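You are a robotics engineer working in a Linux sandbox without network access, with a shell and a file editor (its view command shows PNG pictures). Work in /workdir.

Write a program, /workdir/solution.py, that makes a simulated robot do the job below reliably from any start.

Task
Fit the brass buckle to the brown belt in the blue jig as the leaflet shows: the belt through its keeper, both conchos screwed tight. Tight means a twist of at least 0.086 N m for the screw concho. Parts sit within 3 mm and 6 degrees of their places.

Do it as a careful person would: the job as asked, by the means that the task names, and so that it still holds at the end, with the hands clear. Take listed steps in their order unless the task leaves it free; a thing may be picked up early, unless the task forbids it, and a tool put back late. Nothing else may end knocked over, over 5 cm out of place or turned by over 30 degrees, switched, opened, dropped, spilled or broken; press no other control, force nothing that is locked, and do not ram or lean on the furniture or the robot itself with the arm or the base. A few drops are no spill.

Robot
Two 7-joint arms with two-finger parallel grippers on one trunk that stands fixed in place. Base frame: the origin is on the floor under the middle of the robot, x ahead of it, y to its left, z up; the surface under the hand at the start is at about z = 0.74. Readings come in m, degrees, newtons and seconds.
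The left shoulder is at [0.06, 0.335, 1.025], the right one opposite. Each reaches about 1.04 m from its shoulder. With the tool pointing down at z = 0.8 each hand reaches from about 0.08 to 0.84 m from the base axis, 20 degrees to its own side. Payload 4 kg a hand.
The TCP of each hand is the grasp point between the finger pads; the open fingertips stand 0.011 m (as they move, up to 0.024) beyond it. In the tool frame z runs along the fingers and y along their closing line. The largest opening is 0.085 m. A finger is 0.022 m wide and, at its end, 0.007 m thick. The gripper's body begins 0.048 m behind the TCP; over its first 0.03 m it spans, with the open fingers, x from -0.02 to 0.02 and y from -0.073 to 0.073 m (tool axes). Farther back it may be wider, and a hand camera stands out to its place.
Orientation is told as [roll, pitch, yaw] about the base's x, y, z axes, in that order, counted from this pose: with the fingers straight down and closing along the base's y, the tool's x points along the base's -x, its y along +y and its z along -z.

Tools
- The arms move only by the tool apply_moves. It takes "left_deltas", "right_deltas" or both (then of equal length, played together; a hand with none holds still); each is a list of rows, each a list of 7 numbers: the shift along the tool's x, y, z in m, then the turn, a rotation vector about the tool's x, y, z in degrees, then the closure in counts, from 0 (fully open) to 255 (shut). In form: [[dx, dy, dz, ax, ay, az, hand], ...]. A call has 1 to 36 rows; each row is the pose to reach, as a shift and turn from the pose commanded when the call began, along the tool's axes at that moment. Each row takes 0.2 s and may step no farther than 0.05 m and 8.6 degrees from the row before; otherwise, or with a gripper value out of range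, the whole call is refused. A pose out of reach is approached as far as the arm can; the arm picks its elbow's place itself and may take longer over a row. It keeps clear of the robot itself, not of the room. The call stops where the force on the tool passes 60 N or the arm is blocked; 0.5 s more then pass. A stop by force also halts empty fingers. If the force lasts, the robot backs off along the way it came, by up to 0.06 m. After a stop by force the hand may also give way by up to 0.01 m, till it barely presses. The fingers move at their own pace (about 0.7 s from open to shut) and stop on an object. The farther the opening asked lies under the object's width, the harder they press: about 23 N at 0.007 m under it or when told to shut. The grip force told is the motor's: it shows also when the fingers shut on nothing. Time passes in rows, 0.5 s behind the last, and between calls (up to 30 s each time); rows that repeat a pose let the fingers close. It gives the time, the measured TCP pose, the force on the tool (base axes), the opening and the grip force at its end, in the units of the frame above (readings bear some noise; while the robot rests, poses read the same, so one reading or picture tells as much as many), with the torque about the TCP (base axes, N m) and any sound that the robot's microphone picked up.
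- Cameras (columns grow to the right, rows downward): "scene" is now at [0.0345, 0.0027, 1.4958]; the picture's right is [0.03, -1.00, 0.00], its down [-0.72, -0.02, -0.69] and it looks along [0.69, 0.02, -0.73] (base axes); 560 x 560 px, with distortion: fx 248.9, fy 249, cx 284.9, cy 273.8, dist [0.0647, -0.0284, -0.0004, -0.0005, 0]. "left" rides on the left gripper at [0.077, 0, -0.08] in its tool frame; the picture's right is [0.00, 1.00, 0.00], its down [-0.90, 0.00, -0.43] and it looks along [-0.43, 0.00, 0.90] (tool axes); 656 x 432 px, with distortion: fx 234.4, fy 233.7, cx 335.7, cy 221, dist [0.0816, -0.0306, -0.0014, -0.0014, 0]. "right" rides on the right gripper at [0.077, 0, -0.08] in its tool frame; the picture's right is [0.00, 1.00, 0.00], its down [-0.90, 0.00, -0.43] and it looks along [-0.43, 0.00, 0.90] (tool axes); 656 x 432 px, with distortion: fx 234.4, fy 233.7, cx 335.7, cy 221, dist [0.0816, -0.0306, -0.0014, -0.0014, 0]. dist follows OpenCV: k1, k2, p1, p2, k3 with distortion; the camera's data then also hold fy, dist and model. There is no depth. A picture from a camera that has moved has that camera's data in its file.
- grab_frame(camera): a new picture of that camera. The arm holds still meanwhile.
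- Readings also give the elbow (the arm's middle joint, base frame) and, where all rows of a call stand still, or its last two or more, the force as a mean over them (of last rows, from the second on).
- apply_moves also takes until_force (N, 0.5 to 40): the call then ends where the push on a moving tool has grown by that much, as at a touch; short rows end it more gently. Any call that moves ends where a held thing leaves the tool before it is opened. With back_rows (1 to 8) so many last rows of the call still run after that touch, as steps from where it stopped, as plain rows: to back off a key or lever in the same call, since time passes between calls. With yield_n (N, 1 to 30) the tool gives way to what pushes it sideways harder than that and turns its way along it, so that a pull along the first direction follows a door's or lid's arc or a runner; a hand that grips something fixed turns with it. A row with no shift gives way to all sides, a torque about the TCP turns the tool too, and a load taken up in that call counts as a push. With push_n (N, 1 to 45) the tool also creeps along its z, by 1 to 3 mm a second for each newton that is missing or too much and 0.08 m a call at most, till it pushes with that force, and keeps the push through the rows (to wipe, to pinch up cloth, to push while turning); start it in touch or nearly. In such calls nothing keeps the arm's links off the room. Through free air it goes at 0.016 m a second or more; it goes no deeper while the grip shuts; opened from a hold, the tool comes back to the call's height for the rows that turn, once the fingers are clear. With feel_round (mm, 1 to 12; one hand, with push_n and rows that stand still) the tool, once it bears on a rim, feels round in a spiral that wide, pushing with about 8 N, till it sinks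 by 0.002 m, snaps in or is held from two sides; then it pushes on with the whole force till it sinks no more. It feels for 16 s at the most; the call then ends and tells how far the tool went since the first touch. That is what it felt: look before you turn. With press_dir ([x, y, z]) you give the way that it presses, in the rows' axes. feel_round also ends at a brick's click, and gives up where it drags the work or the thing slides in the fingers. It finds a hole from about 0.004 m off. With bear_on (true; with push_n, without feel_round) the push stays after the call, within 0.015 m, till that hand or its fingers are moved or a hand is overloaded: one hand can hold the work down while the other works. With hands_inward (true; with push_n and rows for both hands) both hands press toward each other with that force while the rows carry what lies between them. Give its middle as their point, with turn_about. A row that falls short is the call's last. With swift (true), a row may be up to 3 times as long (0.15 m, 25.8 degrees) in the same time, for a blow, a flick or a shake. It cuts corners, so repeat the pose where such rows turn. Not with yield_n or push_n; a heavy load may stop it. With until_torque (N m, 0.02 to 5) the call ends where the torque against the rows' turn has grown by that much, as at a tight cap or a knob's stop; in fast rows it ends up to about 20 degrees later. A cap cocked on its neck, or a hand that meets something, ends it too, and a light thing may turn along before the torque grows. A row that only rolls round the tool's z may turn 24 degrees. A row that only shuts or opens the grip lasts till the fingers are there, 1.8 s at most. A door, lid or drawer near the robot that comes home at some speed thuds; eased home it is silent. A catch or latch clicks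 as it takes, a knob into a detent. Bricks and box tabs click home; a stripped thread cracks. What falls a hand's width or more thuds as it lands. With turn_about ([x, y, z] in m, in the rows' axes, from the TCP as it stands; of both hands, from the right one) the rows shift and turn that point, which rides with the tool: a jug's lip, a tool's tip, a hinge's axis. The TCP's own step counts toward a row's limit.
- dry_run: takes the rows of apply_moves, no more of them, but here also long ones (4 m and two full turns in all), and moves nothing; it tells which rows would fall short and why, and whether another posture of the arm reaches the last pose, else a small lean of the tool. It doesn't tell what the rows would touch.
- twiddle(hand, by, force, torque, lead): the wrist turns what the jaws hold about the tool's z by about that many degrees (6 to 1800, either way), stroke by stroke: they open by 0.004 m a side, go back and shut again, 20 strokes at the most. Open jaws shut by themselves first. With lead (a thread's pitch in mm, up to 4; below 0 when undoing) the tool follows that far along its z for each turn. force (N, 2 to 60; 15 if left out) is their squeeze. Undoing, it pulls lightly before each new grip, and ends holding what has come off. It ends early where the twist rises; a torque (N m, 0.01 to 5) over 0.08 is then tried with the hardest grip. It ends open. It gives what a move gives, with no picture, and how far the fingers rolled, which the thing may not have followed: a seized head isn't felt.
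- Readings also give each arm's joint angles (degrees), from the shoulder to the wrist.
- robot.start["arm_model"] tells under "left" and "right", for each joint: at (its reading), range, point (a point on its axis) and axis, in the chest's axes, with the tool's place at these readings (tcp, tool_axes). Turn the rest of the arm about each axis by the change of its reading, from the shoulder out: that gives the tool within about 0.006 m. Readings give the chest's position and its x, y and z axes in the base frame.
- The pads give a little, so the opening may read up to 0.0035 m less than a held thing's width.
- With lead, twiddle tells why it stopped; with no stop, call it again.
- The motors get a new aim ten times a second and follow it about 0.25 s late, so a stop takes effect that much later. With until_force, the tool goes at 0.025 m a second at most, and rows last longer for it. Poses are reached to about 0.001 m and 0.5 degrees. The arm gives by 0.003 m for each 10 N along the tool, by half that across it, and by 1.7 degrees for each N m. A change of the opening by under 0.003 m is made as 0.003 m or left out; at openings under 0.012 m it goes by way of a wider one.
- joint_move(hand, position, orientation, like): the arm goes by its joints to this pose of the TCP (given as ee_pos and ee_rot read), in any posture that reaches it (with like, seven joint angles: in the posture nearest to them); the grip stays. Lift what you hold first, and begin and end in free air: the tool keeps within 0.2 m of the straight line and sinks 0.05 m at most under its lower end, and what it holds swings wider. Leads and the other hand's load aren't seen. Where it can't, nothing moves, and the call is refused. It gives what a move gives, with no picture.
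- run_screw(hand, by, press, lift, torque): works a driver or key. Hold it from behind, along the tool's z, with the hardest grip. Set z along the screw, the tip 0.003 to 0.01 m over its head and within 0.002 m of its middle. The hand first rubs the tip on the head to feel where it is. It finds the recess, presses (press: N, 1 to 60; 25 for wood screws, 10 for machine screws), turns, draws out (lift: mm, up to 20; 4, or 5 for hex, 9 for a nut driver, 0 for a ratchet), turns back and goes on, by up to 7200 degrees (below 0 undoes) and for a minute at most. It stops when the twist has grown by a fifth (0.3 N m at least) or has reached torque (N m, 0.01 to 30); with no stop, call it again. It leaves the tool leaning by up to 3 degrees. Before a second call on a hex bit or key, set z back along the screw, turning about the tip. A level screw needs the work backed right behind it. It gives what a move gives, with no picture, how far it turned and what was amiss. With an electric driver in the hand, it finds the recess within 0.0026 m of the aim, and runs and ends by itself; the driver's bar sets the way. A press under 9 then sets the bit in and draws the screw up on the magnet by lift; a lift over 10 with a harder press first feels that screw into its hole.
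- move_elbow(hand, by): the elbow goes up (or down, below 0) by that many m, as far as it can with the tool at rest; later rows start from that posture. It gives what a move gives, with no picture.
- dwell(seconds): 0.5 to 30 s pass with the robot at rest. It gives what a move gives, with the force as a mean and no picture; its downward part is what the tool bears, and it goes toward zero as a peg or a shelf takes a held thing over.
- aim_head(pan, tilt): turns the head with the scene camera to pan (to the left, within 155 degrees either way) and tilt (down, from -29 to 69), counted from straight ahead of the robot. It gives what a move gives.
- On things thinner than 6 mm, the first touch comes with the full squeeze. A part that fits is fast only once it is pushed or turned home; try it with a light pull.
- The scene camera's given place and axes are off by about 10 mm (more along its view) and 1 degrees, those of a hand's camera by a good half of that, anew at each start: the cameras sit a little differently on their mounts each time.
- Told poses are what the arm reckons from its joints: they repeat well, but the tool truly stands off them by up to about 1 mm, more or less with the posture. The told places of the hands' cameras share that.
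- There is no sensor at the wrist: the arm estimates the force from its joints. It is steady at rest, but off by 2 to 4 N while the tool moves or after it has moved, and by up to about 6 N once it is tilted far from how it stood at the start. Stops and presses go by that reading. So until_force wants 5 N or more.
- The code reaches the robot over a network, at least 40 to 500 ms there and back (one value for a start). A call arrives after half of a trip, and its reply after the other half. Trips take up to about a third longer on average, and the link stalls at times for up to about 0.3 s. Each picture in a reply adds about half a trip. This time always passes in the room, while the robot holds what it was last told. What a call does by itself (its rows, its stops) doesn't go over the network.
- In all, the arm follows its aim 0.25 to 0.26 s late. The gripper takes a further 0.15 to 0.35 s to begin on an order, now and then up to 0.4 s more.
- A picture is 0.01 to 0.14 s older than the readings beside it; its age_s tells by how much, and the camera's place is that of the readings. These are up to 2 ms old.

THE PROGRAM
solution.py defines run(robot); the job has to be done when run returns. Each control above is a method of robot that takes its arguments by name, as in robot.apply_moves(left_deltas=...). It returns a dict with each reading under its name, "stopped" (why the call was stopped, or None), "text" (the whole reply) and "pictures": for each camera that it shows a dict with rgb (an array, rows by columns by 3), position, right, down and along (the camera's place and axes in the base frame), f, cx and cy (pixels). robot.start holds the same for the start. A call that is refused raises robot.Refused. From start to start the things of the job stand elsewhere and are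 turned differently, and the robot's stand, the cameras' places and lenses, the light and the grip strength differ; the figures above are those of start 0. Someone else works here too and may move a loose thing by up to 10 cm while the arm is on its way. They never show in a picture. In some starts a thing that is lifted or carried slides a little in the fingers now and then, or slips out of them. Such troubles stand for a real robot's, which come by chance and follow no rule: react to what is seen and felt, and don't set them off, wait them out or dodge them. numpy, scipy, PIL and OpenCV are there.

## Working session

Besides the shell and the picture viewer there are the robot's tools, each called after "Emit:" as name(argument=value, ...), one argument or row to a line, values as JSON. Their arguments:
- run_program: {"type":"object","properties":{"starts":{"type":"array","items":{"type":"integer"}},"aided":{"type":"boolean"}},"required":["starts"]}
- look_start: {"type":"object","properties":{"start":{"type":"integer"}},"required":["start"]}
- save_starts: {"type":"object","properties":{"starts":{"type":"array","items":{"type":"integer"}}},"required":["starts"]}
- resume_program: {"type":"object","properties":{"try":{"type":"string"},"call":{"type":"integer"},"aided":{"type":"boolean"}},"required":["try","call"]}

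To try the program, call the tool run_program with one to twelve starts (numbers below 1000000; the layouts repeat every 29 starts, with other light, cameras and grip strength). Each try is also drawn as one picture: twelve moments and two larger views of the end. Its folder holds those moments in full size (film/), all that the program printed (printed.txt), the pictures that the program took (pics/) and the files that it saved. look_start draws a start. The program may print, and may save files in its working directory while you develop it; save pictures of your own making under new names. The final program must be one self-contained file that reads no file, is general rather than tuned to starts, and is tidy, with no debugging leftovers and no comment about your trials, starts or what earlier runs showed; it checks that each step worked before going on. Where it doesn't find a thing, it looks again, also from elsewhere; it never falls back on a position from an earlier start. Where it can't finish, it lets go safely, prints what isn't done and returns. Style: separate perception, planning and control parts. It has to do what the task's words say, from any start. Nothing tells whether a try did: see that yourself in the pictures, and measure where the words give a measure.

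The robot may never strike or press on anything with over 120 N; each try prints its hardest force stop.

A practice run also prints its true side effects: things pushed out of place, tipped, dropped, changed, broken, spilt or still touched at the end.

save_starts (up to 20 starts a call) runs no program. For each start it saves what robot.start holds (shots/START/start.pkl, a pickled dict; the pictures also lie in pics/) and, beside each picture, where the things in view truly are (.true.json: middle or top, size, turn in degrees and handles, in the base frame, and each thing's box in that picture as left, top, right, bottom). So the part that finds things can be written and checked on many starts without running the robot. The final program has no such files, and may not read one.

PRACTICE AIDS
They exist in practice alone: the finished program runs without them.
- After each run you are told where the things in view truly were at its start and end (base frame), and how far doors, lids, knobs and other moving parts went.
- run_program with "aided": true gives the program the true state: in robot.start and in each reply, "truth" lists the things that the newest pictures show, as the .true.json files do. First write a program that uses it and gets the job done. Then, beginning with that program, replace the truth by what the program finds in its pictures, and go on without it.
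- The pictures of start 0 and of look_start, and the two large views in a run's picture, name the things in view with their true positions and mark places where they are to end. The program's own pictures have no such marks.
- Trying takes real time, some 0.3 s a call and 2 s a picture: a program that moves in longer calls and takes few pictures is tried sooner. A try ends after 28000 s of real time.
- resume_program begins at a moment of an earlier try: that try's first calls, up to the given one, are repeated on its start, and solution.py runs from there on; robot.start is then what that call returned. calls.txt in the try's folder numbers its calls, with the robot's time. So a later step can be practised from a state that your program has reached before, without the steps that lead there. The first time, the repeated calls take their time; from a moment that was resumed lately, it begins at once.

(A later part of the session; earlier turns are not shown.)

```bash
cd /workdir && cat src/d_find.py; cat dbg.py mk.py
```

```text
# ============================================================== perception: finding things

score_of = itemgetter(0)


def paint(body, camera, pixels, size):
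    """A picture of a body from its corners' pixels: 1 for its own colour, 2 where steel mirrors the table."""
    canvas, shape, origin = np.zeros(size, np.uint8), body.shape, apply(inverse(body.pose), camera)
    ends = np.cumsum([len(prism.corners) for prism in shape.prisms])
    outlines = np.split(np.round(pixels * 16).astype(np.int32), ends[:-1])
    for index in np.argsort(-np.linalg.norm([prism.middle - origin for prism in shape.prisms], axis=1)):
        prism, outline = shape.prisms[index], outlines[index]
        if shape.stuff != STEEL:
            cv2.fillConvexPoly(canvas, cv2.convexHull(outline), 1, shift=4)
            continue
        ray, count = unit(prism.middle - origin), len(outline) // 2
        slopes = prism.normals @ ray
        colours = 1 + ((ray - 2 * slopes[:, None] * prism.normals) @ body.pose[2, :3] < 0)
        cv2.fillConvexPoly(canvas, cv2.convexHull(outline), int(colours[-1]), shift=4)
        for face in np.flatnonzero((slopes < 0) & (colours != colours[-1]) & (prism.stuff != STEEL)):
            ahead = (face + 1) % count
            cv2.fillConvexPoly(canvas, outline[[face, ahead, ahead + count, face + count]], int(colours[face]), shift=4)
    return canvas


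def stencil(view, body, zoom):
    """A body's outline as a kernel that scores 1 where just that outline is filled, and its corner's pixel."""
    pixels, inside = view.project(body.corners, margin=-150)
    if not inside.all():
        return None, None
    camera = view.pose[:3, 3]
    rim = int(np.ceil(zoom * max(2.5, 4 * MM * view.focal[0] / np.linalg.norm(body.middle - camera))))
    corner = pixels.min(0) - (rim + 1) / zoom
    pixels = (pixels - corner) * zoom
    canvas = paint(body, camera, pixels, np.ceil(pixels.max(0)).astype(int)[::-1] + rim + 2)
    filled, empty = canvas == 1, canvas == 0
    ring = empty & (cv2.distanceTransform(np.uint8(empty), cv2.DIST_L2, 3) <= rim)
    return (filled / max(filled.sum(), 1) - ring / ring.sum()).astype(np.float32), corner


def slide(view, evidence, body, leeway):
    """Moves a body level, by up to a leeway, to where its outline covers the evidence best: score and pose."""
    middle = body.middle
    scale = view.focal[0] / np.linalg.norm(middle - view.pose[:3, 3])
    zoom = 55 / (body.shape.radius * scale)
    kernel, corner = stencil(view, body, zoom)
    if kernel is None:
        return -1.0, body.pose
    spare = int(np.ceil(leeway * scale * zoom))
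    window = np.c_[np.eye(2) / zoom, corner - spare / zoom]
    patch = cv2.warpAffine(evidence, window, tuple(np.add(kernel.shape[::-1], 2 * spare).tolist()),
                           flags=cv2.INTER_LINEAR | cv2.WARP_INVERSE_MAP, borderValue=0.5)
    _, score, _, spot = cv2.minMaxLoc(cv2.matchTemplate(patch, kernel, cv2.TM_CCORR))
    pixel = view.project(middle, margin=-150)[0] + (np.array(spot) - spare) / zoom
    return score, pose(view.at_height(pixel, middle[2]) - middle) @ body.pose


def blobs(view, evidence, shape, height, area):
    """The patches of evidence that may be a shape lying at a height: their places, lengths and misfits in size."""
    count, _, stats, centres = cv2.connectedComponentsWithStats((evidence > 0.6).astype(np.uint8))
    for index in range(1, count):
        spot = view.at_height(centres[index], height)
        pixel = np.linalg.norm(spot - view.pose[:3, 3]) / view.focal[0]
        extent, filled = stats[index, 2:4].max() * pixel, stats[index, 4] * pixel ** 2
        if area(spot) and 0.45 * shape.radius < extent < 0.6 and stats[index, 4] >= 5:
            excess = np.log([shape.radius ** 2 / filled, (extent / (2.4 * shape.radius)) ** 2])
            yield spot, extent, np.maximum(excess, 0).sum()


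def search(view, evidence, shape, period, area):
    """Where a shape may lie flat on the table, best first, as (score, pose).

    period is the turn after which it looks the same, and area is a test on places."""
    found = []
    for spot, extent, _ in blobs(view, evidence, shape, TABLE + shape.middle[2], area):
        start = Body(shape, pose(spot - shape.middle))
        leeway = min(max(0.5 * shape.radius, 0.5 * extent), 0.1)
        best = max((slide(view, evidence, start.turned(turn("z", angle)), leeway) for angle in range(0, period, 12)),
                   key=score_of)
        for step in (4.0, 1.3) if best[0] > 0.25 else ():
            best = max((slide(view, evidence, Body(shape, best[1]).turned(turn("z", side * step)), 0.15 * shape.radius)
                        for side in range(-2, 3)), key=score_of)
        found.append(best)
    return sorted(found, key=score_of, reverse=True)


def place(views, evidences, body, leeway):
    """Slides a body onto the evidence in several views and puts it where the lines of sight meet: score and pose."""
    scores, poses = zip(*(slide(view, evidence, body, leeway) for view, evidence in zip(views, evidences)))
    scores, origins = np.maximum(scores, 0.01), np.array([view.pose[:3, 3] for view in views])
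    rays = unit(np.array([apply(where, body.shape.middle) for where in poses]) - origins)
    across, weights = np.eye(3) - rays[:, :, None] * rays[:, None], scores ** 2
    for _ in range(3):
        pull = across * weights[:, None, None] + 1e-6 * np.eye(3)
        point = np.linalg.solve(pull.sum(0), np.einsum("nij,nj->i", pull, origins))
        misses = np.linalg.norm(np.einsum("nij,nj->ni", across, point - origins), axis=1)
        agreement = 1 / (1 + (misses / (3 * MM + 0.05 * body.shape.radius)) ** 2)
        weights = (scores * agreement) ** 2
    return np.mean(scores * agreement), pose(point - body.middle) @ body.pose


class Likeness:
    """Scores a pose of a shape near a spot by how well it explains the colours in several views."""

    def __init__(self, views, evidences, shape, spot, known):
        self.shape, self.windows = shape, []
        for view, evidence in zip(views, evidences):
            distance = np.linalg.norm(spot - view.pose[:3, 3])
            zoom = 36 * distance / view.focal[0] / shape.radius
            corner = view.project(spot, margin=-150)[0] - 100 / zoom
            pixels = corner + grid(np.arange(200), np.arange(200)) / zoom
            depth, _, behind, _ = (array.reshape(200, 200, -1)[..., 0]
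                                   for array in view.cast([*view.screens, *known], pixels.reshape(-1, 2)))
            in_sight = (pixels >= 0).all(2) & (pixels < view.rgb.shape[1::-1]).all(2)
            in_sight &= depth > distance - shape.radius - 10 * MM
            colours, sure = view.sample(pixels, view.tints)[..., :2], view.sample(pixels, evidence) > 0.9
            core = sure & (np.linalg.norm(grid(np.arange(200), np.arange(200)) - 100, axis=2) < 36)
            if core.sum() < 30:
                continue
            colour, own = np.median(colours[core], axis=0), np.full((200, 200), 0.5)
            for stuff in set(behind.ravel()) - {shape.stuff, UNKNOWN}:
                ground = (behind == stuff) & ~sure
                span = np.median(colours[ground], axis=0) - colour if ground.any() else np.zeros(2)
                if span @ span > 0.08 ** 2:
                    own[behind == stuff] = np.clip(1 - (colours[behind == stuff] - colour) @ span / (span @ span), 0, 1)
            own = np.clip(4 * own - 2, -1, 1)
            gains = [np.zeros_like(own), own, np.where(behind == WOOD, 0.35 * own + 0.25, own)]
            self.windows.append((view, corner, zoom, np.array(gains) * in_sight))

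    def __call__(self, where):
        total, corners = 0.0, apply(where, self.shape.corners)
        for view, corner, zoom, gains in self.windows:
            pixels, inside = view.project(corners, margin=-150)
            if inside.all():
                canvas = paint(Body(self.shape, where), view.pose[:3, 3], (pixels - corner) * zoom, gains.shape[1:])
                total += gains[1][canvas == 1].sum() + gains[2][canvas == 2].sum()
        return total / 1000 / max(len(self.windows), 2) - max(TABLE - 2 * MM - corners[:, 2].min(), 0) / (40 * MM)

    def climb(self, poses, freedom=(1, 1, 1, 1, 1, 1)):
        """The best poses that small random changes of these lead to, best first, as (score, pose).

        freedom tells along and round which of the base's axes they may change."""
        scales = np.repeat([0.08 * self.shape.radius, 0.2], 3) * freedom
        trials, chance = [(self(where), where) for where in poses], np.random.default_rng(0)
        for keep, steps, size in ((30, 30, 1.0), (14, 60, 0.6), (6, 100, 0.3), (4, 100, 0.12)):
            trials = sorted(trials, key=score_of, reverse=True)[:keep]
            for index, _ in product(range(len(trials)), range(steps)):
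                twist = size * scales * chance.normal(size=6) * (chance.random(6) < 0.5)
                middle = apply(trials[index][1], self.shape.middle)
                where = pose(middle) @ from_twist(twist) @ pose(-middle) @ trials[index][1]
                trials[index] = max(trials[index], (self(where), where), key=score_of)
        return sorted(trials, key=score_of, reverse=True)


@dataclass
class Fit:
    """A pose drawn onto a picture's edges; match is the share of the expected edges that were found on it."""
    pose: np.ndarray
    covariance: np.ndarray
    match: float


def fit(views, body, others, spread, frame=None, slack=3 * MM):
    """Draws a body onto its edges in some pictures.

    spread tells how far it may be off, as shifts (mm) and turns (degrees) in a frame, by default the base's
    axes at the body's middle; slack is how far from the outline the edges are first looked for."""
    frame = pose(body.middle) if frame is None else frame
    # The last unknown is by how many pixels blur and glare make the outline swell.
    prior = np.r_[np.array(spread[:3]) * MM, np.radians(spread[3:]), 0.3] ** -2.0
    widest = max(slack * views[0].focal[0] / np.linalg.norm(body.middle - views[0].pose[:3, 3]), 2.0)
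    state, local = np.zeros(7), inverse(frame) @ body.pose
    for reach in np.r_[widest, np.geomspace(widest, 1.5, 3 + int(widest / 2)), 1.5]:
        moved = frame @ from_twist(state[:6])
        weight, pull, matched, expected = np.diag(prior), prior * state, 0, 0
        for view in views:
            edges = find_edges(view, Body(body.shape, moved @ local), [*view.screens, *others], reach, reach <= 3)
            to_camera = inverse(view.pose) @ moved
            points = apply(local, body.shape.points[edges.index])
            seen = apply(to_camera, points)
            errors = edges.errors(seen) + state[6] * edges.outward
            slopes = edges.planes / np.linalg.norm(seen, axis=1, keepdims=True) @ to_camera[:3, :3]
            slopes = np.c_[slopes, np.cross(points, slopes), edges.outward]
            # Neighbouring edge points err alike, so a picture counts as a few dozen readings at most.
            trust = edges.weights / (1 + (errors / (0.3 * reach)) ** 2) / 0.3 ** 2 / max(1.0, len(errors) / 40)
            weight, pull = weight + slopes.T @ (slopes * trust[:, None]), pull + slopes.T @ (trust * errors)
            matched, expected = matched + (np.abs(errors) < 0.9).sum(), expected + edges.expected
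        state = state - np.linalg.solve(weight, pull)
    return Fit(frame @ from_twist(state[:6]) @ local, np.linalg.inv(weight)[:6, :6], matched / max(expected, 15))


def filling(views, body, others):
    """The share of a body's visible outline that has its material's colour; 0 if hardly any is in sight."""
    shares = []
    for view in views:
        pixels, inside = view.project(body.points)
        if inside.sum() >= 10:
            pixels = grid(*np.linspace(pixels[inside].min(0), pixels[inside].max(0), 70).T)
            _, _, stuff, owner = view.cast([body, *view.screens, *others], pixels.reshape(-1, 2))
            own = (owner == 0) & (stuff == body.shape.stuff)
            shares.extend(view.sample(pixels, view.share(body.shape.stuff)).ravel()[own])
    return float(np.mean(shares)) if len(shares) > 30 else 0.0


def solve_mount(sightings, jig, doubt):
    """How a camera really sits on its mount and where the jig stands, from the jig as seen in several views.

    sightings are (view, fit in the jig's frame); doubt is how far the given jig may be off sideways.
    Also gives the middling error of the sightings, in their own standard deviations."""
    wobble = np.diag(np.r_[[0.45 * MM] * 3, np.radians([0.1] * 3)] ** 2)
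    items = [(view.told, inverse(view.pose) @ seen.pose,
              np.linalg.inv(np.linalg.cholesky(seen.covariance + wobble))) for view, seen in sightings]
    spread = np.r_[[8 * MM] * 3, np.radians([1.0] * 3), doubt, doubt, 0.7 * MM, doubt / 0.2]
    level = shift(*jig[:2, 3], TABLE) @ turn("z", heading(jig))

    def poses(values):
        values = values * spread
        return from_twist(values[:6]), level @ from_twist(np.r_[values[6:9], 0, 0, values[9]])

    def errors(values):
        mount, place = poses(values)
        return np.concatenate([values] + [whiten @ to_twist(inverse(place) @ told @ mount @ seen)
                                          for told, seen, whiten in items])

    result = least_squares(errors, np.zeros(10), loss="soft_l1", f_scale=1.5)
    return (*poses(result.x), np.median(np.abs(result.fun[10:])))


# ---- development layer
import pickle, sys, traceback, time
np.set_printoptions(suppress=True, linewidth=200)
_D = dict(n=0, pic=0, job=None)
_LOG = open('log.txt', 'w'); _print = print
def print(*a, **k):
    _print(*a, **k, file=_LOG, flush=True)
    s = ' '.join(map(str, a))
    if s.startswith(('!!!', 'Not done', 'The job', 'Traceback', '>>')): _print(s[:130] if s.startswith('!!!') else s)
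_TN = {id(BUCKLE): 'brass buckle', id(KEEPER): 'belt keeper', id(BELT): 'drilled belt strap', id(CONCHO): 'screw concho'}
_SN = {id(BUCKLE): 'buckle', id(KEEPER): 'keeper', id(BELT): 'belt', id(CONCHO): 'concho', id(JIG): 'jig', id(HOLDER): 'holder'}
def _p(P): return f"{(P[:3,3]*1000).round(1).tolist()} h{heading(P):.1f} t{tilt(P):.1f}"
def _who():
    names = [f.name for f in traceback.extract_stack()[:-2] if hasattr(Job, f.name) and f.name != 'attempt' or hasattr(Arm, f.name)]
    return '.'.join(n for n in names if n not in ('run', 'play', '__init__'))
_call = Link.call
def _logged(self, name, **a):
    r = _call(self, name, **a); _D['n'] += 1
    if name == 'grab_frame':
        _D['last'] = r; return r
    side = a.get('hand') or ('left' if 'left_deltas' in a else 'right')
    g = lambda k: r.get(f'{side}_{k}')
    extra = [l for l in r['text'].split('\n') if l and not l.startswith(('left_', 'right_', 'chest', 'head', 'clock', 'left joints', 'right joints'))]
    extra = [e.replace("the force on the tool changed by as much as was asked; the commanded pose now lies on the row's line, as far along as the tool got", 'force') for e in extra]
    print(f"#{_D['n']} {r['clock']:.0f}s {side[0]} {_who()} {(np.array(g('ee_pos'))*1000).round(1).tolist()} {g('ee_rot')} j{[round(x) for x in g('joint angles')]} F{g('ft_force')} o{g('opening')*1000:.1f}/{g('gripper_force'):.0f}", *extra)
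    return r
Link.call = _logged
def _keep(view, cam, tool=None, opening=None):
    _D['pic'] += 1; view.n = _D['n']; job = _D['job']
    pic = dict(_D['last']['pictures'][cam])
    pickle.dump(dict(pic=pic, pose=view.pose, tool=tool, opening=opening, truth=_D['last'].get('truth'), world={k: b.pose for k, b in job.bench.bodies.items()},
                     load=None if job.arm.load is None else job.arm.load.pose), open(f"v{_D['n']:03d}.pkl", 'wb'))
    print(f"#{_D['n']} LOOK {cam} {_who()}")
_look = Arm.look
def _look2(self):
    v = _look(self); _keep(v, self.side, self.pose, self.opening); return v
Arm.look = _look2
_over = Job.overview
def _over2(self, *a, **k):
    v = _over(self, *a, **k); _keep(v, 'scene'); return v
Job.overview = _over2
def _truth(shape, P):
    ts = [t for t in (_D.get('last') or {}).get('truth', []) or [] if t['name'] == _TN.get(id(shape))]
    if not ts: return ''
    t = min(ts, key=lambda t: np.linalg.norm(np.array(t['centre'][:2]) - P[:2, 3]))
    return f" | true {t['centre'][:2]} z{t['foot_top_z'][0]} h{t['yaw']} t{t.get('tilt')}"
_confirmed = confirmed
def confirmed(view, body, others, spread, *a, **k):
    least = k.pop('least', None)
    r = _confirmed(view, body, others, spread, *a, **({} if least is None else dict(least=least)), **k)
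    f = r or fit(view, body, others, spread, *a[:2], **k)
    d, ang = offset(body.pose, f.pose)
    print(f"     {'fit ' if r else 'FAIL'} {_SN[id(body.shape)]} m{f.match:.2f} c{filling(view, Body(body.shape, f.pose), others):.2f} {_p(f.pose)} moved {d*1000:.1f}/{ang:.1f}{_truth(body.shape, f.pose)}")
    return r
_held = find_held
def find_held(view, shape, tool, in_hand, others):
    r = _held(view, shape, tool, in_hand, others); P = tool @ in_hand if r is None else r
    pads = tool @ shift(z=15 * MM); f = fit([view], Body(HELD_CONCHO if shape is CONCHO else shape, tool @ in_hand), others, PINCHED, pads)
    print(f"     {'FAIL' if r is None else 'held'} {_SN[id(shape)]} m{f.match:.2f}{'' if r is None or np.allclose(r, f.pose) else ' SLID'} {_p(P)} d{(to_twist(inverse(pads) @ P @ inverse(tool @ in_hand) @ pads) * [1e3, 1e3, 1e3, 57.3, 57.3, 57.3])[[0, 2, 4]].round(1).tolist()}{_truth(shape, P)}")
    return r
_feel = Arm.feel
def _feel2(self, *a, **k):
    r = _feel(self, *a, **k); print(f"     short {r*1000:.1f}"); return r
Arm.feel = _feel2
_tinit = Trouble.__init__
def _tinit2(self, m): _tinit(self, m); print(f"!!! TROUBLE at {_D['n']}: {m}")
Trouble.__init__ = _tinit2
_search = search
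def search(view, evidence, shape, *a, **k):
    r = _search(view, evidence, shape, *a, **k)
    print('     search', _SN[id(shape)], *[f'{s:.2f} {_p(P)};' for s, P in r[:2]]); return r
_solve = solve_mount
def solve_mount(*a):
    r = _solve(*a); print('     mount', (to_twist(r[0]) * [1e3, 1e3, 1e3, 57.3, 57.3, 57.3]).round(2), _p(r[1]), round(r[2], 2)); return r
def _hold(h):
    t = h.tools[-1]
    return f"[{h.side[0]} f{heading(t):.0f} p{np.degrees(np.arcsin(t[2, 0])):.0f} r{np.degrees(np.arcsin(t[2, 1])):.0f} w{h.grip.width*1e3:.0f}/{h.opening*1e3:.0f} c{h.cost:.1f} d{h.drop*1e3:.0f} {_p(h.way[-1])}]"
_plan = plan_transfer
def plan_transfer(part, *a):
    t0 = time.process_time(); t = _plan(part, *a)
    print('     plan', part.name, t and ('FINAL' if t.final else 'STAGE') + _hold(t.pick) + _hold(t.put), f'{time.process_time() - t0:.0f}s'); return t
_plans = plan_screwing
def plan_screwing(*a):
    t = _plans(*a)
    print('     plan screwing', t and (t.side, round(np.degrees(np.arcsin(t.grip.tool[2, 0]))), round(t.facing), t.stroke)); return t
_fc = find_concho
def find_concho(*a):
    r = _fc(*a); print('     tumbled concho', 'None' if r is None else _p(r) + _truth(CONCHO, r)); return r
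_fa = find_again
def find_again(view, body, others):
    r = _fa(view, body, others); print('     again', 'None' if r is None else _p(r) + _truth(body.shape, r)); return r
_leads = Job.leads
def _leads2(self, *a):
    r = _leads(self, *a); print('     leads', [(round(float(s), 2), (p[:2] * 1e3).round().tolist()) for s, p in r[:4]]); return r
Job.leads = _leads2
_next = Job.next_step
def _next2(self):
    b = self.bench
    pickle.dump(dict(world={k: (_SN[id(x.shape)], x.pose) for k, x in b.bodies.items()}, vague=b.vague, mounts={s: a.mount for s, a in self.arms.items()}, side=self.arm.side,
                     tight={p.name for p in self.tight}, doubt=self.in_doubt, troubled=self.troubled, held=self.held and self.held.name, hold=self.seated, load=self.arm.load and (_SN[id(self.arm.load.shape)], self.arm.load.pose), jaw=self.arm.jaw, clutter=None if b.clutter is None else b.clutter.distances.astype(np.float16)), open(f"state{_D['n']:03d}.pkl", 'wb'))
    step = _next(self)
    print(f"=== STEP after call {_D['n']}:", getattr(getattr(step, 'func', step), '__name__', None), *[p.name for p in getattr(step, 'args', ())])
    return step
Job.next_step = _next2
RESUME = None
def _start(robot):
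    if 'left_joint angles' not in robot.start: robot.start.update(robot.dwell(seconds=0.5))
    job = _D['job'] = Job(robot); b = job.bench
    if RESUME:
        s = pickle.loads(RESUME); shapes = dict(buckle=BUCKLE, keeper=KEEPER, belt=BELT, concho=CONCHO, jig=JIG, holder=HOLDER); parts = {p.name: p for p in PARTS}
        b.bodies = {k: Body(shapes[n], from_twist(to_twist(P))) for k, (n, P) in s['world'].items()}
        b.vague = s.get('vague', {k for k in ('buckle', 'keeper', 'belt') if k in b.bodies and b[k].pose[2, 3] < 0.75} | ({'holder'} if 'first concho' not in b.bodies and 'second concho' not in b.bodies else set()))
        for side, m in s['mounts'].items(): job.arms[side].mount = m
        job.arm = job.arms[s['side']]; job.tight = {parts[n] for n in s['tight']}; _D['n'] = s['n']
        job.in_doubt, job.held = s.get('doubt', False), parts.get(s.get('held')); job.troubled = s.get('troubled', job.in_doubt); job.arm.jaw = s.get('jaw', job.arm.jaw)
        job.seated = s.get('hold')
        if s.get('load'): job.arm.load = Body(shapes[s['load'][0]], s['load'][1])
        b.clutter = Clutter.__new__(Clutter); b.clutter.distances = s['clutter'].astype(float)
    return job
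def run(robot):
    try:
        _start(robot).run()
    except Exception:
        print(traceback.format_exc()[-900:])
"mk.py final | dev [runs/X call]"
import sys,glob,pickle,zlib
src=''.join(open(f).read() for f in sorted(glob.glob('/workdir/src/[a-y]_*.py')))
if sys.argv[1]!='final':
    d=open('/workdir/dbg.py').read()
    if len(sys.argv)>3:
        s=pickle.load(open(f'/workdir/{sys.argv[2]}/state{int(sys.argv[3]):03d}.pkl','rb')); s['n']=int(sys.argv[3])
        d=d.replace("RESUME = None","import zlib\nRESUME = zlib.decompress(%r)"%zlib.compress(pickle.dumps(s)))
    src+=d
    if sys.argv[1]=='exp': src+=open('/workdir/exp.py').read()
open('/workdir/solution.py','w').write(src); compile(src,'solution.py','exec')
```

```bash
cd /workdir && cat src/f_plan.py
```

```text
# ============================================================== planning: reach and paths

SIDES = {"left": 1, "right": -1}
UPPER_ARM, FOREARM, HAND = 0.42, 0.3145, 0.3095
REACH = 0.725               # from the shoulder to the wrist, with the elbow still a little bent
CLEAR_HEIGHT = 105 * MM     # over all that stands on the table
FULL_OPENING = 85 * MM


def shoulder(side):
    return np.array([0.06, 0.33 * SIDES[side], 1.025])


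def bearing(side, point):
    """The direction in which a point lies from a shoulder."""
    x, y, _ = point - shoulder(side)
    return np.degrees(np.arctan2(y, x))


def pointing(facing, pitch):
    """The tool with its fingers down and its camera facing a direction, the fingers pitched towards that side."""
    return turn("z", facing) @ turn("y", -pitch) @ turn("x", 180)


def stretch(side, tool):
    return apply(tool, (0, 0, -HAND)) - shoulder(side)


def wrist_angles(side, tool):
    """The wrist's bend and roll with the elbow up; without roll the camera faces away from the shoulder."""
    span = stretch(side, tool)
    length, along = np.linalg.norm(span), unit(span)
    slope = np.arccos(np.clip((FOREARM ** 2 + length ** 2 - UPPER_ARM ** 2) / (2 * FOREARM * length), -1, 1))
    forearm = (np.cos(slope) * along + np.sin(slope) * unit(along * along[2] - (0, 0, 1))) @ tool[:3, :3]
    return np.degrees([np.arccos(forearm[2]), np.arctan2(forearm[1], forearm[0])])


def swivel(side, tool):
    """How far the camera faces aside from the direction in which the arm reaches out."""
    return wrap(heading(tool) - bearing(side, apply(tool, (0, 0, -HAND))))


def strain(side, tool):
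    """Near 0 for an easy pose, more near the arm's limits, inf beyond them."""
    bend, roll = wrist_angles(side, tool)
    spare = np.array([(REACH - 4 * MM - np.linalg.norm(stretch(side, tool))) / 0.03,
                      (112 - bend) / 10, (bend - 12) / 15, (160 - abs(roll)) / 25])
    return np.inf if spare.min() < 0 else np.maximum(1 - spare, 0).sum() + abs(roll) / 400


def within_reach(side, tool):
    """The pose itself, or the nearest at its height that the arm reaches."""
    span = stretch(side, tool)
    share = np.sqrt(REACH ** 2 - span[2] ** 2) / np.linalg.norm(span[:2])
    return shift(*span[:2] * min(share - 1, 0)) @ tool


def unpitched(side, tool):
    """The pose, pitched back if need be, so that the wrist does not pass straight, where it would flip."""
    while tool[2, 0] > np.sin(np.radians(22)):
        bend, roll = wrist_angles(side, tool)
        if bend > 20 and abs(roll) < abs(swivel(side, tool)) + 60:
            break
        tool = tool @ turn("y", -2)
    return tool


def viewpoint(side, spot, facing, back=45 * MM, aside=0.0, distance=0.135):
    """A pose from which the hand's camera has a spot in full view."""
    return within_reach(side, pose(spot) @ pointing(facing, 20) @ shift(-back, aside, -distance))


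def line(start, goal, stride, swing=7.0, about=0.0):
    """Poses to a goal, a stride and a swing apart at most; the tool spins the way that is nearest to about."""
    flip = turn("x", 180)
    first, last = (Rotation.from_matrix((end @ flip)[:3, :3]).as_euler("ZYX", degrees=True) for end in (start, goal))
    change = wrap(last - first - (about, 0, 0)) + (about, 0, 0)
    span = goal[:3, 3] - start[:3, 3]
    count = max(1, int(np.ceil(max(np.linalg.norm(span) / stride, np.linalg.norm(change) / swing))))
    return [pose(start[:3, 3] + share * span,
                 Rotation.from_euler("ZYX", first + share * change, degrees=True).as_matrix()) @ flip
            for share in np.arange(1, count + 1) / count]


def hand_bodies(tool, opening, load=None):
    """The gripper, its camera, and the load (a body in the tool's frame) if it holds one."""
    bodies = [Body(hand_shape(round(min(opening, FULL_OPENING) / MM)), tool), Body(CAMERA, tool)]
    return bodies + ([Body(load.shape, tool @ load.pose)] if load else [])


def headroom(bodies):
    return min(body.corners[:, 2].min() for body in bodies) - TABLE


def raised(tool, height, opening, load=None):
    """The pose, lifted if need be till the hand and its load are at a height over the table."""
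    return shift(z=max(height - headroom(hand_bodies(tool, opening, load)), 0.0)) @ tool


def backed_off(tool, height):
    """The pose moved up by a height, square to the line on which the fingers close."""
    way = np.array([0, 0, 1]) - tool[2, 1] * tool[:3, 1]
    return pose(way * height / way[2]) @ tool


def gap(first, second):
    """A lower bound of the distance between two bodies; below 0 where they overlap."""
    apart = np.linalg.norm(first.middle - second.middle) - first.shape.radius - second.shape.radius
    if apart > 0.02:
        return apart
    gaps = [0.02]
    for solid, other in ((first, second), (second, first)):
        points = apply(inverse(solid.pose), other.points)
        points = points[(np.abs(points - solid.shape.middle) < np.ptp(solid.shape.corners, axis=0) / 2 + 0.02).all(1)]
        gaps += [(points @ prism.normals.T - prism.offsets).max(1).min(initial=1.0) for prism in solid.shape.prisms]
    return min(gaps)


@dataclass
class Surroundings:
    """What the hand must not run into."""
    bodies: list
    clutter: Clutter

    def gap(self, moving):
        return min((gap(first, second) for first in moving for second in self.bodies), default=1.0)

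    def room(self, moving):
        points = np.vstack([body.points for body in moving])
        return self.clutter.room(points[points[:, 2] < TABLE + 85 * MM])

    def leave_free(self, body):
        """Whether there is room for the open fingers all round a body on the table."""
        return self.room([body]) > 40 * MM and all(
            self.gap([Body(body.shape, shift(*step) @ body.pose)]) > 15 * MM for step in circle(30 * MM, sides=4))


def route(side, start, roll, goal, opening, load, surroundings, low):
    """Poses up, across and down to a goal; over everything or, as suits a load that may fall, as low as is clear."""
    now = swivel(side, start)
    about = swivel(side, goal) - (now if abs(now) < 120 else roll + wrap(now - roll))
    stride = 0.022 if load else 0.04
    for height, bow in [*(product((40 * MM, 75 * MM), (0, 0.06, 0.1)) if low else ()), (CLEAR_HEIGHT, 0)]:
        first, last = (within_reach(side, raised(end, height, opening, load)) for end in (start, goal))
        across = [first, *line(first, last, stride, 6.0, about)]
        across = [shift(-bow * np.sin(np.pi * share)) @ tool
                  for share, tool in zip(np.linspace(0, 1, len(across)), across)]
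        across = [within_reach(side, raised(unpitched(side, tool), height, opening, load)) for tool in across]
        hands = (hand_bodies(tool, opening, load) for tool in across)
        if not low or all(surroundings.room(hand) > 10 * MM and surroundings.gap(hand) > 8 * MM for hand in hands):
            break
    corners = [first, *across, last]
    level = [tool for leg in zip(corners, corners[1:]) for tool in line(*leg, 1.15 * stride, 7.5)]
    return line(start, first, 0.02) + level + line(last, goal, 0.015)


# ============================================================== planning: the parts and how they can be held

@dataclass(eq=False)
class Grip:
    """The tool's pose in a part's frame, the width between the pads there, and how awkward that hold is."""
    tool: np.ndarray
    width: float
    cost: float


def grips(centre, floor, width, facing, pitches, cost=0.0):
    """Holds round a point of a part's x axis, the pads' lowest corners at a floor (all mm); the first is best."""
    holds = []
    for pitch in pitches:
        lean = np.sin(np.radians(pitch))
        tips = shift(centre * MM, 0, (floor + 11 * abs(lean)) * MM) @ turn("z", facing) @ shift(14 * lean * MM)
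        tool = tips @ pointing(0, pitch) @ shift(z=-tip_length(width * MM))
        holds.append(Grip(tool, width * MM, cost + abs(pitch - pitches[0]) / 20))
    return holds


def grips_round(centre, frame, width, depths, cost=0.0):
    """Holds from all round the y axis of a frame, the fingertips at depths beyond a centre (all mm)."""
    return [Grip(pose(np.array(centre) * MM) @ frame @ pointing(facing, pitch)
                 @ shift(z=depth * MM - tip_length(width * MM)), width * MM, cost + 0.3 * rank)
            for rank, depth in enumerate(depths) for facing in (0, 180) for pitch in range(-180, 180, 9)]


def attitudes(step, period, rolls, pitches):
    return [turn("z", yaw) @ turn("y", pitch) @ turn("x", roll)
            for yaw, pitch, roll in product(range(0, period, step), pitches, rolls)]


@dataclass(eq=False)
class Part:
    """A loose part."""
    name: str
    shape: Shape
    period: int         # the turn on the table after which it looks the same,
    twins: list         # and all the moves in its own frame after which it does
    rests: list         # the attitudes in which it lies on the table, the most welcome first,
    tumbles: list       # and those from which the search for any other begins
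    grips: list         # the holds for putting it into the jig,
    shifts: list        # and those that serve only to lay it down anew
    track: list         # its way into its place, in the jig's frame
    play: tuple         # how far (mm) it may be seen off that place

    def is_home(self, local):
        corners, home = self.shape.prisms[0].corners, self.track[-1]
        if self.shape is CONCHO:
            return tilt(local) < 12 and (np.abs(local[:3, 3] - home[:3, 3]) < np.array(self.play) * MM).all()
        return any((np.abs(apply(local @ twin, corners) - apply(home, corners)) < np.array(self.play) * MM).all()
                   for twin in self.twins)

    def lying(self, rest, spot, angle):
        """The part on the table in an attitude, with its middle over a spot."""
        body = Body(self.shape, turn("z", angle) @ rest)
        return Body(self.shape, shift(*spot[:2] - body.middle[:2], -headroom([body])) @ body.pose)

    def at_rest(self, seen):
        """A pose that is close to one in which the part lies on the bare table, made exact; else None."""
        seen = Body(self.shape, seen)
        for rest, twin in product(self.rests, self.twins):
            body = self.lying(rest, seen.middle, heading(seen.pose @ twin @ inverse(rest)))
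            if np.linalg.norm(body.corners - apply(seen.pose @ twin, self.shape.corners), axis=1).max() < 4.5 * MM:
                return body.pose
        return None


def belt_at(tip, height, slope=0.0):
    """The belt in the jig's frame with its tip at a place and height (mm) and its coil raised by a slope."""
    return shift(tip * MM, 0, height * MM) @ turn("y", -slope) @ inverse(pose(BELT_TIP))


THREAD = 0.8 * MM           # a concho's way in for each turn
BED = 24 * MM               # the height in the jig at which the belt slides
SEAT = 28 * MM              # the belt's top in the jig, on which a concho's head comes to bear
RUN = 3 * MM                # a concho's way from where its thread catches to its seat

UPRIGHT = np.eye(4)
PITCHES = (12, 20, 28, 36, 44, 0, -12)
CONCHO_PITCHES = (10, 14, 18, 22, 26, 30)
THE_BUCKLE = Part(
    "buckle", BUCKLE, 360, [UPRIGHT], [UPRIGHT], attitudes(15, 360, (0, 30, -30), (0, 20, -20)),
    grips(-36, 1, 46, 0, PITCHES) + grips(-36, 1, 46, 180, PITCHES, 0.6),
    grips_round((-43, 0, 4), UPRIGHT, 46, (2.5, 0), 0.5) + grips_round((0, 0, 2), UPRIGHT, 20, (4, 1), 1.0),
    [shift(-51.4 * MM, 0, 20 * MM)], (1.5, 1.7, 2.5))
THE_KEEPER = Part(
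    "keeper", KEEPER, 180, [UPRIGHT] + [Body(KEEPER, UPRIGHT).turned(turn(axis, 180)).pose for axis in "zxy"],
    [UPRIGHT, turn("y", 90)], attitudes(20, 180, (0, 25, -25, 55, -55), range(0, 180, 30)),
    grips(0, 7.6, 38.6, 0, PITCHES) + grips(0, 6.5, 12, 90, PITCHES[:4], 1.8),
    [grip for frame, width, cost in ((UPRIGHT, 38.6, 0), (turn("z", 90), 12, 0.5), (turn("x", 90), 14.2, 0.5))
     for grip in grips_round((0, 0, 7.1), frame, width, (4, 0), cost)],
    [shift(38.4 * MM, 0, 21 * MM)], (2.4, 2.5, 2.5))
THE_BELT = Part(
    "belt", BELT, 360, [UPRIGHT], [UPRIGHT, turn("x", 90), turn("x", -90)],
    attitudes(12, 360, (0, 40, -40, 90, -90), (0, 20, -20)), grips(68, 17.7, 32, 180, (40, 33, 47)),
    grips_round((67, 0, 34), UPRIGHT, 32, (12,)) + [
        grip for angle in (0, 45, 90) for grip in grips_round(
            (67, 0, 34), turn("y", angle) @ turn("z", 90), 64.5, (9, 0), 0.5 + angle / 90)],
    [belt_at(56, 26.3, 4), belt_at(23, 25.6, 2), belt_at(-1, 25.3, 0.6), belt_at(-58, 24.6), belt_at(-70, 24)],
    (2.5, 3.5, 2.8))
CONCHOS = tuple(Part(
    name, CONCHO, 360, [turn("z", spin) for spin in range(0, 360, 30)],
    [turn("y", lean) for lean in (37, 0, 90, 180)], attitudes(30, 360, (0,), (0, 37, 65, 90, 120, 150, 180)),
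    grips(0, 1, 22, 0, CONCHO_PITCHES),
    grips_round((0, 0, 3.75), UPRIGHT, 22, (4.5, 1.5)) + grips_round((0, 0, 3.75), turn("x", 45), 21, (3,), 2.0),
    [shift(x * MM, 0, SEAT + RUN)], (3, 3.5, 4)) for name, x in (("first concho", -42), ("second concho", 2)))
PARTS = (THE_BUCKLE, THE_KEEPER, THE_BELT, *CONCHOS)


# ============================================================== planning: transfers

SPARES = (18 * MM, 12 * MM, 7 * MM)         # by how much the open fingers may stand wider than what they take
LEAST_GAP = 0.3 * MM
RETRY = 0.3                                 # what a hold costs more for each time that it has been tried


@dataclass(eq=False)
class Hold:
    """An arm that holds a part by a grip along a way of poses; drop is how far over them the table keeps it."""
    part: Part
    side: str
    grip: Grip
    way: list
    surroundings: Surroundings
    drop: float = 0.0

    @property
    def kind(self):
        return self.side, self.grip

    @cached_property
    def tools(self):
        return [shift(z=self.drop) @ where @ self.grip.tool for where in self.way]

    @cached_property
    def cost(self):
        tool = self.tools[-1]
        straining = max(strain(self.side, other) for other in [*self.tools, shift(z=20 * MM) @ self.tools[0]])
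        if straining == np.inf:
            return straining
        cramped = self.surroundings.room(hand_bodies(tool, self.grip.width + SPARES[0])) < 10 * MM
        leaning = (180 - tilt(tool)) / 120 + max(135 - tilt(tool), 0) / 20 + 3 * abs(tool[2, 1])
        camera_low = 6 * max(-tool[2, 0] - 0.4, 0)
        return straining + 1.5 * cramped + leaning + camera_low + self.drop / (2 * MM)

    @cached_property
    def opening(self):
        """The widest opening at which the fingers get there and shut without touching anything, or None."""
        def clear(tool, opening):
            return self.surroundings.gap(hand_bodies(tool, opening)) > LEAST_GAP

        width, ways = self.grip.width, [self.tools[-1], backed_off(self.tools[-1], 12 * MM)]
        fingers = hand_bodies(self.grip.tool, width + SPARES[-1])[0]
        if gap(fingers, Body(self.part.shape, UPRIGHT)) < 0 or not all(clear(tool, width) for tool in self.tools):
            return None
        return next((min(width + spare, FULL_OPENING) for spare in SPARES
                     if all(clear(tool, width + spare) for tool in ways)), None)


def holds_along(part, way, choices, surroundings, drop=0.0, sides=SIDES):
    """The holds that an arm can reach, among some grips, for a part along a way of poses."""
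    holds, tools = [], np.array([grip.tool for grip in choices])
    for twin in part.twins:
        turned = way[-1] @ twin @ tools
        camera, closing, fingers = turned[:, 2, :3].T
        for index in np.flatnonzero((camera > -0.6) & (np.abs(closing) < 0.65) & (fingers < -0.35)):
            grip = choices[index]
            needed = max(LEAST_GAP - headroom(hand_bodies(turned[index], grip.width)), 0.0)
            if needed <= drop:
                poses = [where @ twin for where in way]
                holds += [Hold(part, side, grip, poses, surroundings, needed) for side in sides]
    return [hold for hold in holds if hold.cost < np.inf]


def free_stops(part, jig, surroundings):
    """Poses at which a part can be laid on the table in easy reach, in all attitudes and directions, with a cost."""
    spots = grid(np.arange(0.45, 0.72, 0.03), np.arange(-0.2, 0.45, 0.03)).reshape(-1, 2)
    spots = sorted(spots, key=lambda spot: np.linalg.norm(spot - (0.55, jig[1, 3] / 2 + 0.05)))
    for (rank, rest), angle in product(enumerate(part.rests), range(0, part.period, 30)):
        for spot in spots:
            body = part.lying(rest, spot, angle)
            if surroundings.leave_free(body):
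                yield body.pose, 0.7 * rank
                break


def laying_costs(part, places, jig, surroundings):
    """For each hold in which a part can be laid on the table: the cost of all its way from there into the jig."""
    stops = [(holds_along(part, [stop], part.grips + part.shifts, surroundings, 4.5 * MM), cost)
             for stop, cost in free_stops(part, jig, surroundings)]
    costs = {}
    for _ in range(3):
        onward = {}
        for hold, cost in [*costs.items(), *places.items()]:
            onward[hold.kind] = min(onward.get(hold.kind, np.inf), cost)
        for holds, cost in stops:
            beyond = min((hold.cost + hold.grip.cost + onward.get(hold.kind, np.inf)
                          for hold in holds if not hold.drop), default=np.inf)
            costs.update({hold: 4 + cost + hold.cost + beyond for hold in holds})
    return costs


def best_pair(picks, puts):
    """The cheapest two holds of one kind, from two sets with their costs, that touch nothing; or None."""
    kinds = {}
    for put, cost in puts.items():
        kinds.setdefault(put.kind, []).append((put, cost))
    pairs = [(cost + onward, pick, put) for pick, cost in picks.items() for put, onward in kinds.get(pick.kind, ())]
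    return next(((pick, put) for cost, pick, put in sorted(pairs, key=score_of)
                 if cost < np.inf and pick.opening and put.opening), None)


@dataclass
class Transfer:
    """A hold in which a part is taken and the same where it is put: into the jig if final, else on the table."""
    pick: Hold
    put: Hold
    final: bool


def plan_transfer(part, start, direct, jig, surroundings, tries):
    """The first move on a part's best way into the jig, by stops on the table unless direct will do; or None."""
    def picks(choices):
        return {hold: hold.cost + hold.grip.cost + RETRY * tries[hold.kind]
                for hold in holds_along(part, [start], choices, surroundings)}

    track = [jig @ where for where in part.track]
    places = {hold: hold.cost for hold in holds_along(part, track, part.grips, surroundings)}
    pair = best_pair(picks(part.grips), places) if direct else None
    if pair:
        return Transfer(*pair, True)
    places = {hold: cost for hold, cost in places.items() if hold.opening}
    pair = best_pair(picks(part.grips + part.shifts), laying_costs(part, places, jig, surroundings))
    return Transfer(*pair, False) if pair else None


def plan_laying(part, side, grip, jig, surroundings):
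    """The hold in which an arm lays a part that it has by some grip on the table most easily, or None."""
    puts = [(hold.cost + cost, hold) for stop, cost in free_stops(part, jig, surroundings)
            for hold in holds_along(part, [stop], [grip], surroundings, 6 * MM, [side])]
    return next((hold for _, hold in sorted(puts, key=score_of) if hold.opening), None)


@dataclass
class Screwing:
    """Which arm turns a concho by which grip, and round which direction and how far the hand swings."""
    side: str
    grip: Grip
    facing: float
    stroke: float

    def swung(self, angle):
        """The tool, seen from the concho, when it has followed the thread by an angle from the stroke's middle."""
        return shift(z=-THREAD * angle / 360) @ turn("z", self.facing - angle) @ self.grip.tool


STROKES = (120, 110, 100, 90, 80, 70)


def plan_screwing(part, hole, side_at_work, surroundings, tries):
    """The easiest way to turn a concho in a hole; None if there is none."""
    plans = []
    for side, (grip, stroke), aside in product(SIDES, zip(part.grips, STROKES), (0, 15, -15, 35, -35)):
        facing = bearing(side, hole) + aside
        way = [pose(hole) @ turn("z", facing + share * stroke) for share in (-0.5, 0.5, 0)]
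        hold = Hold(part, side, grip, way, surroundings)
        cost = hold.cost + grip.cost + abs(aside) / 100 + 0.5 * (side != side_at_work) + RETRY * tries[part, side, grip]
        plans.append((cost, hold, Screwing(side, grip, facing, stroke)))
    return next((plan for cost, hold, plan in sorted(plans, key=score_of) if cost < np.inf and hold.opening), None)
```

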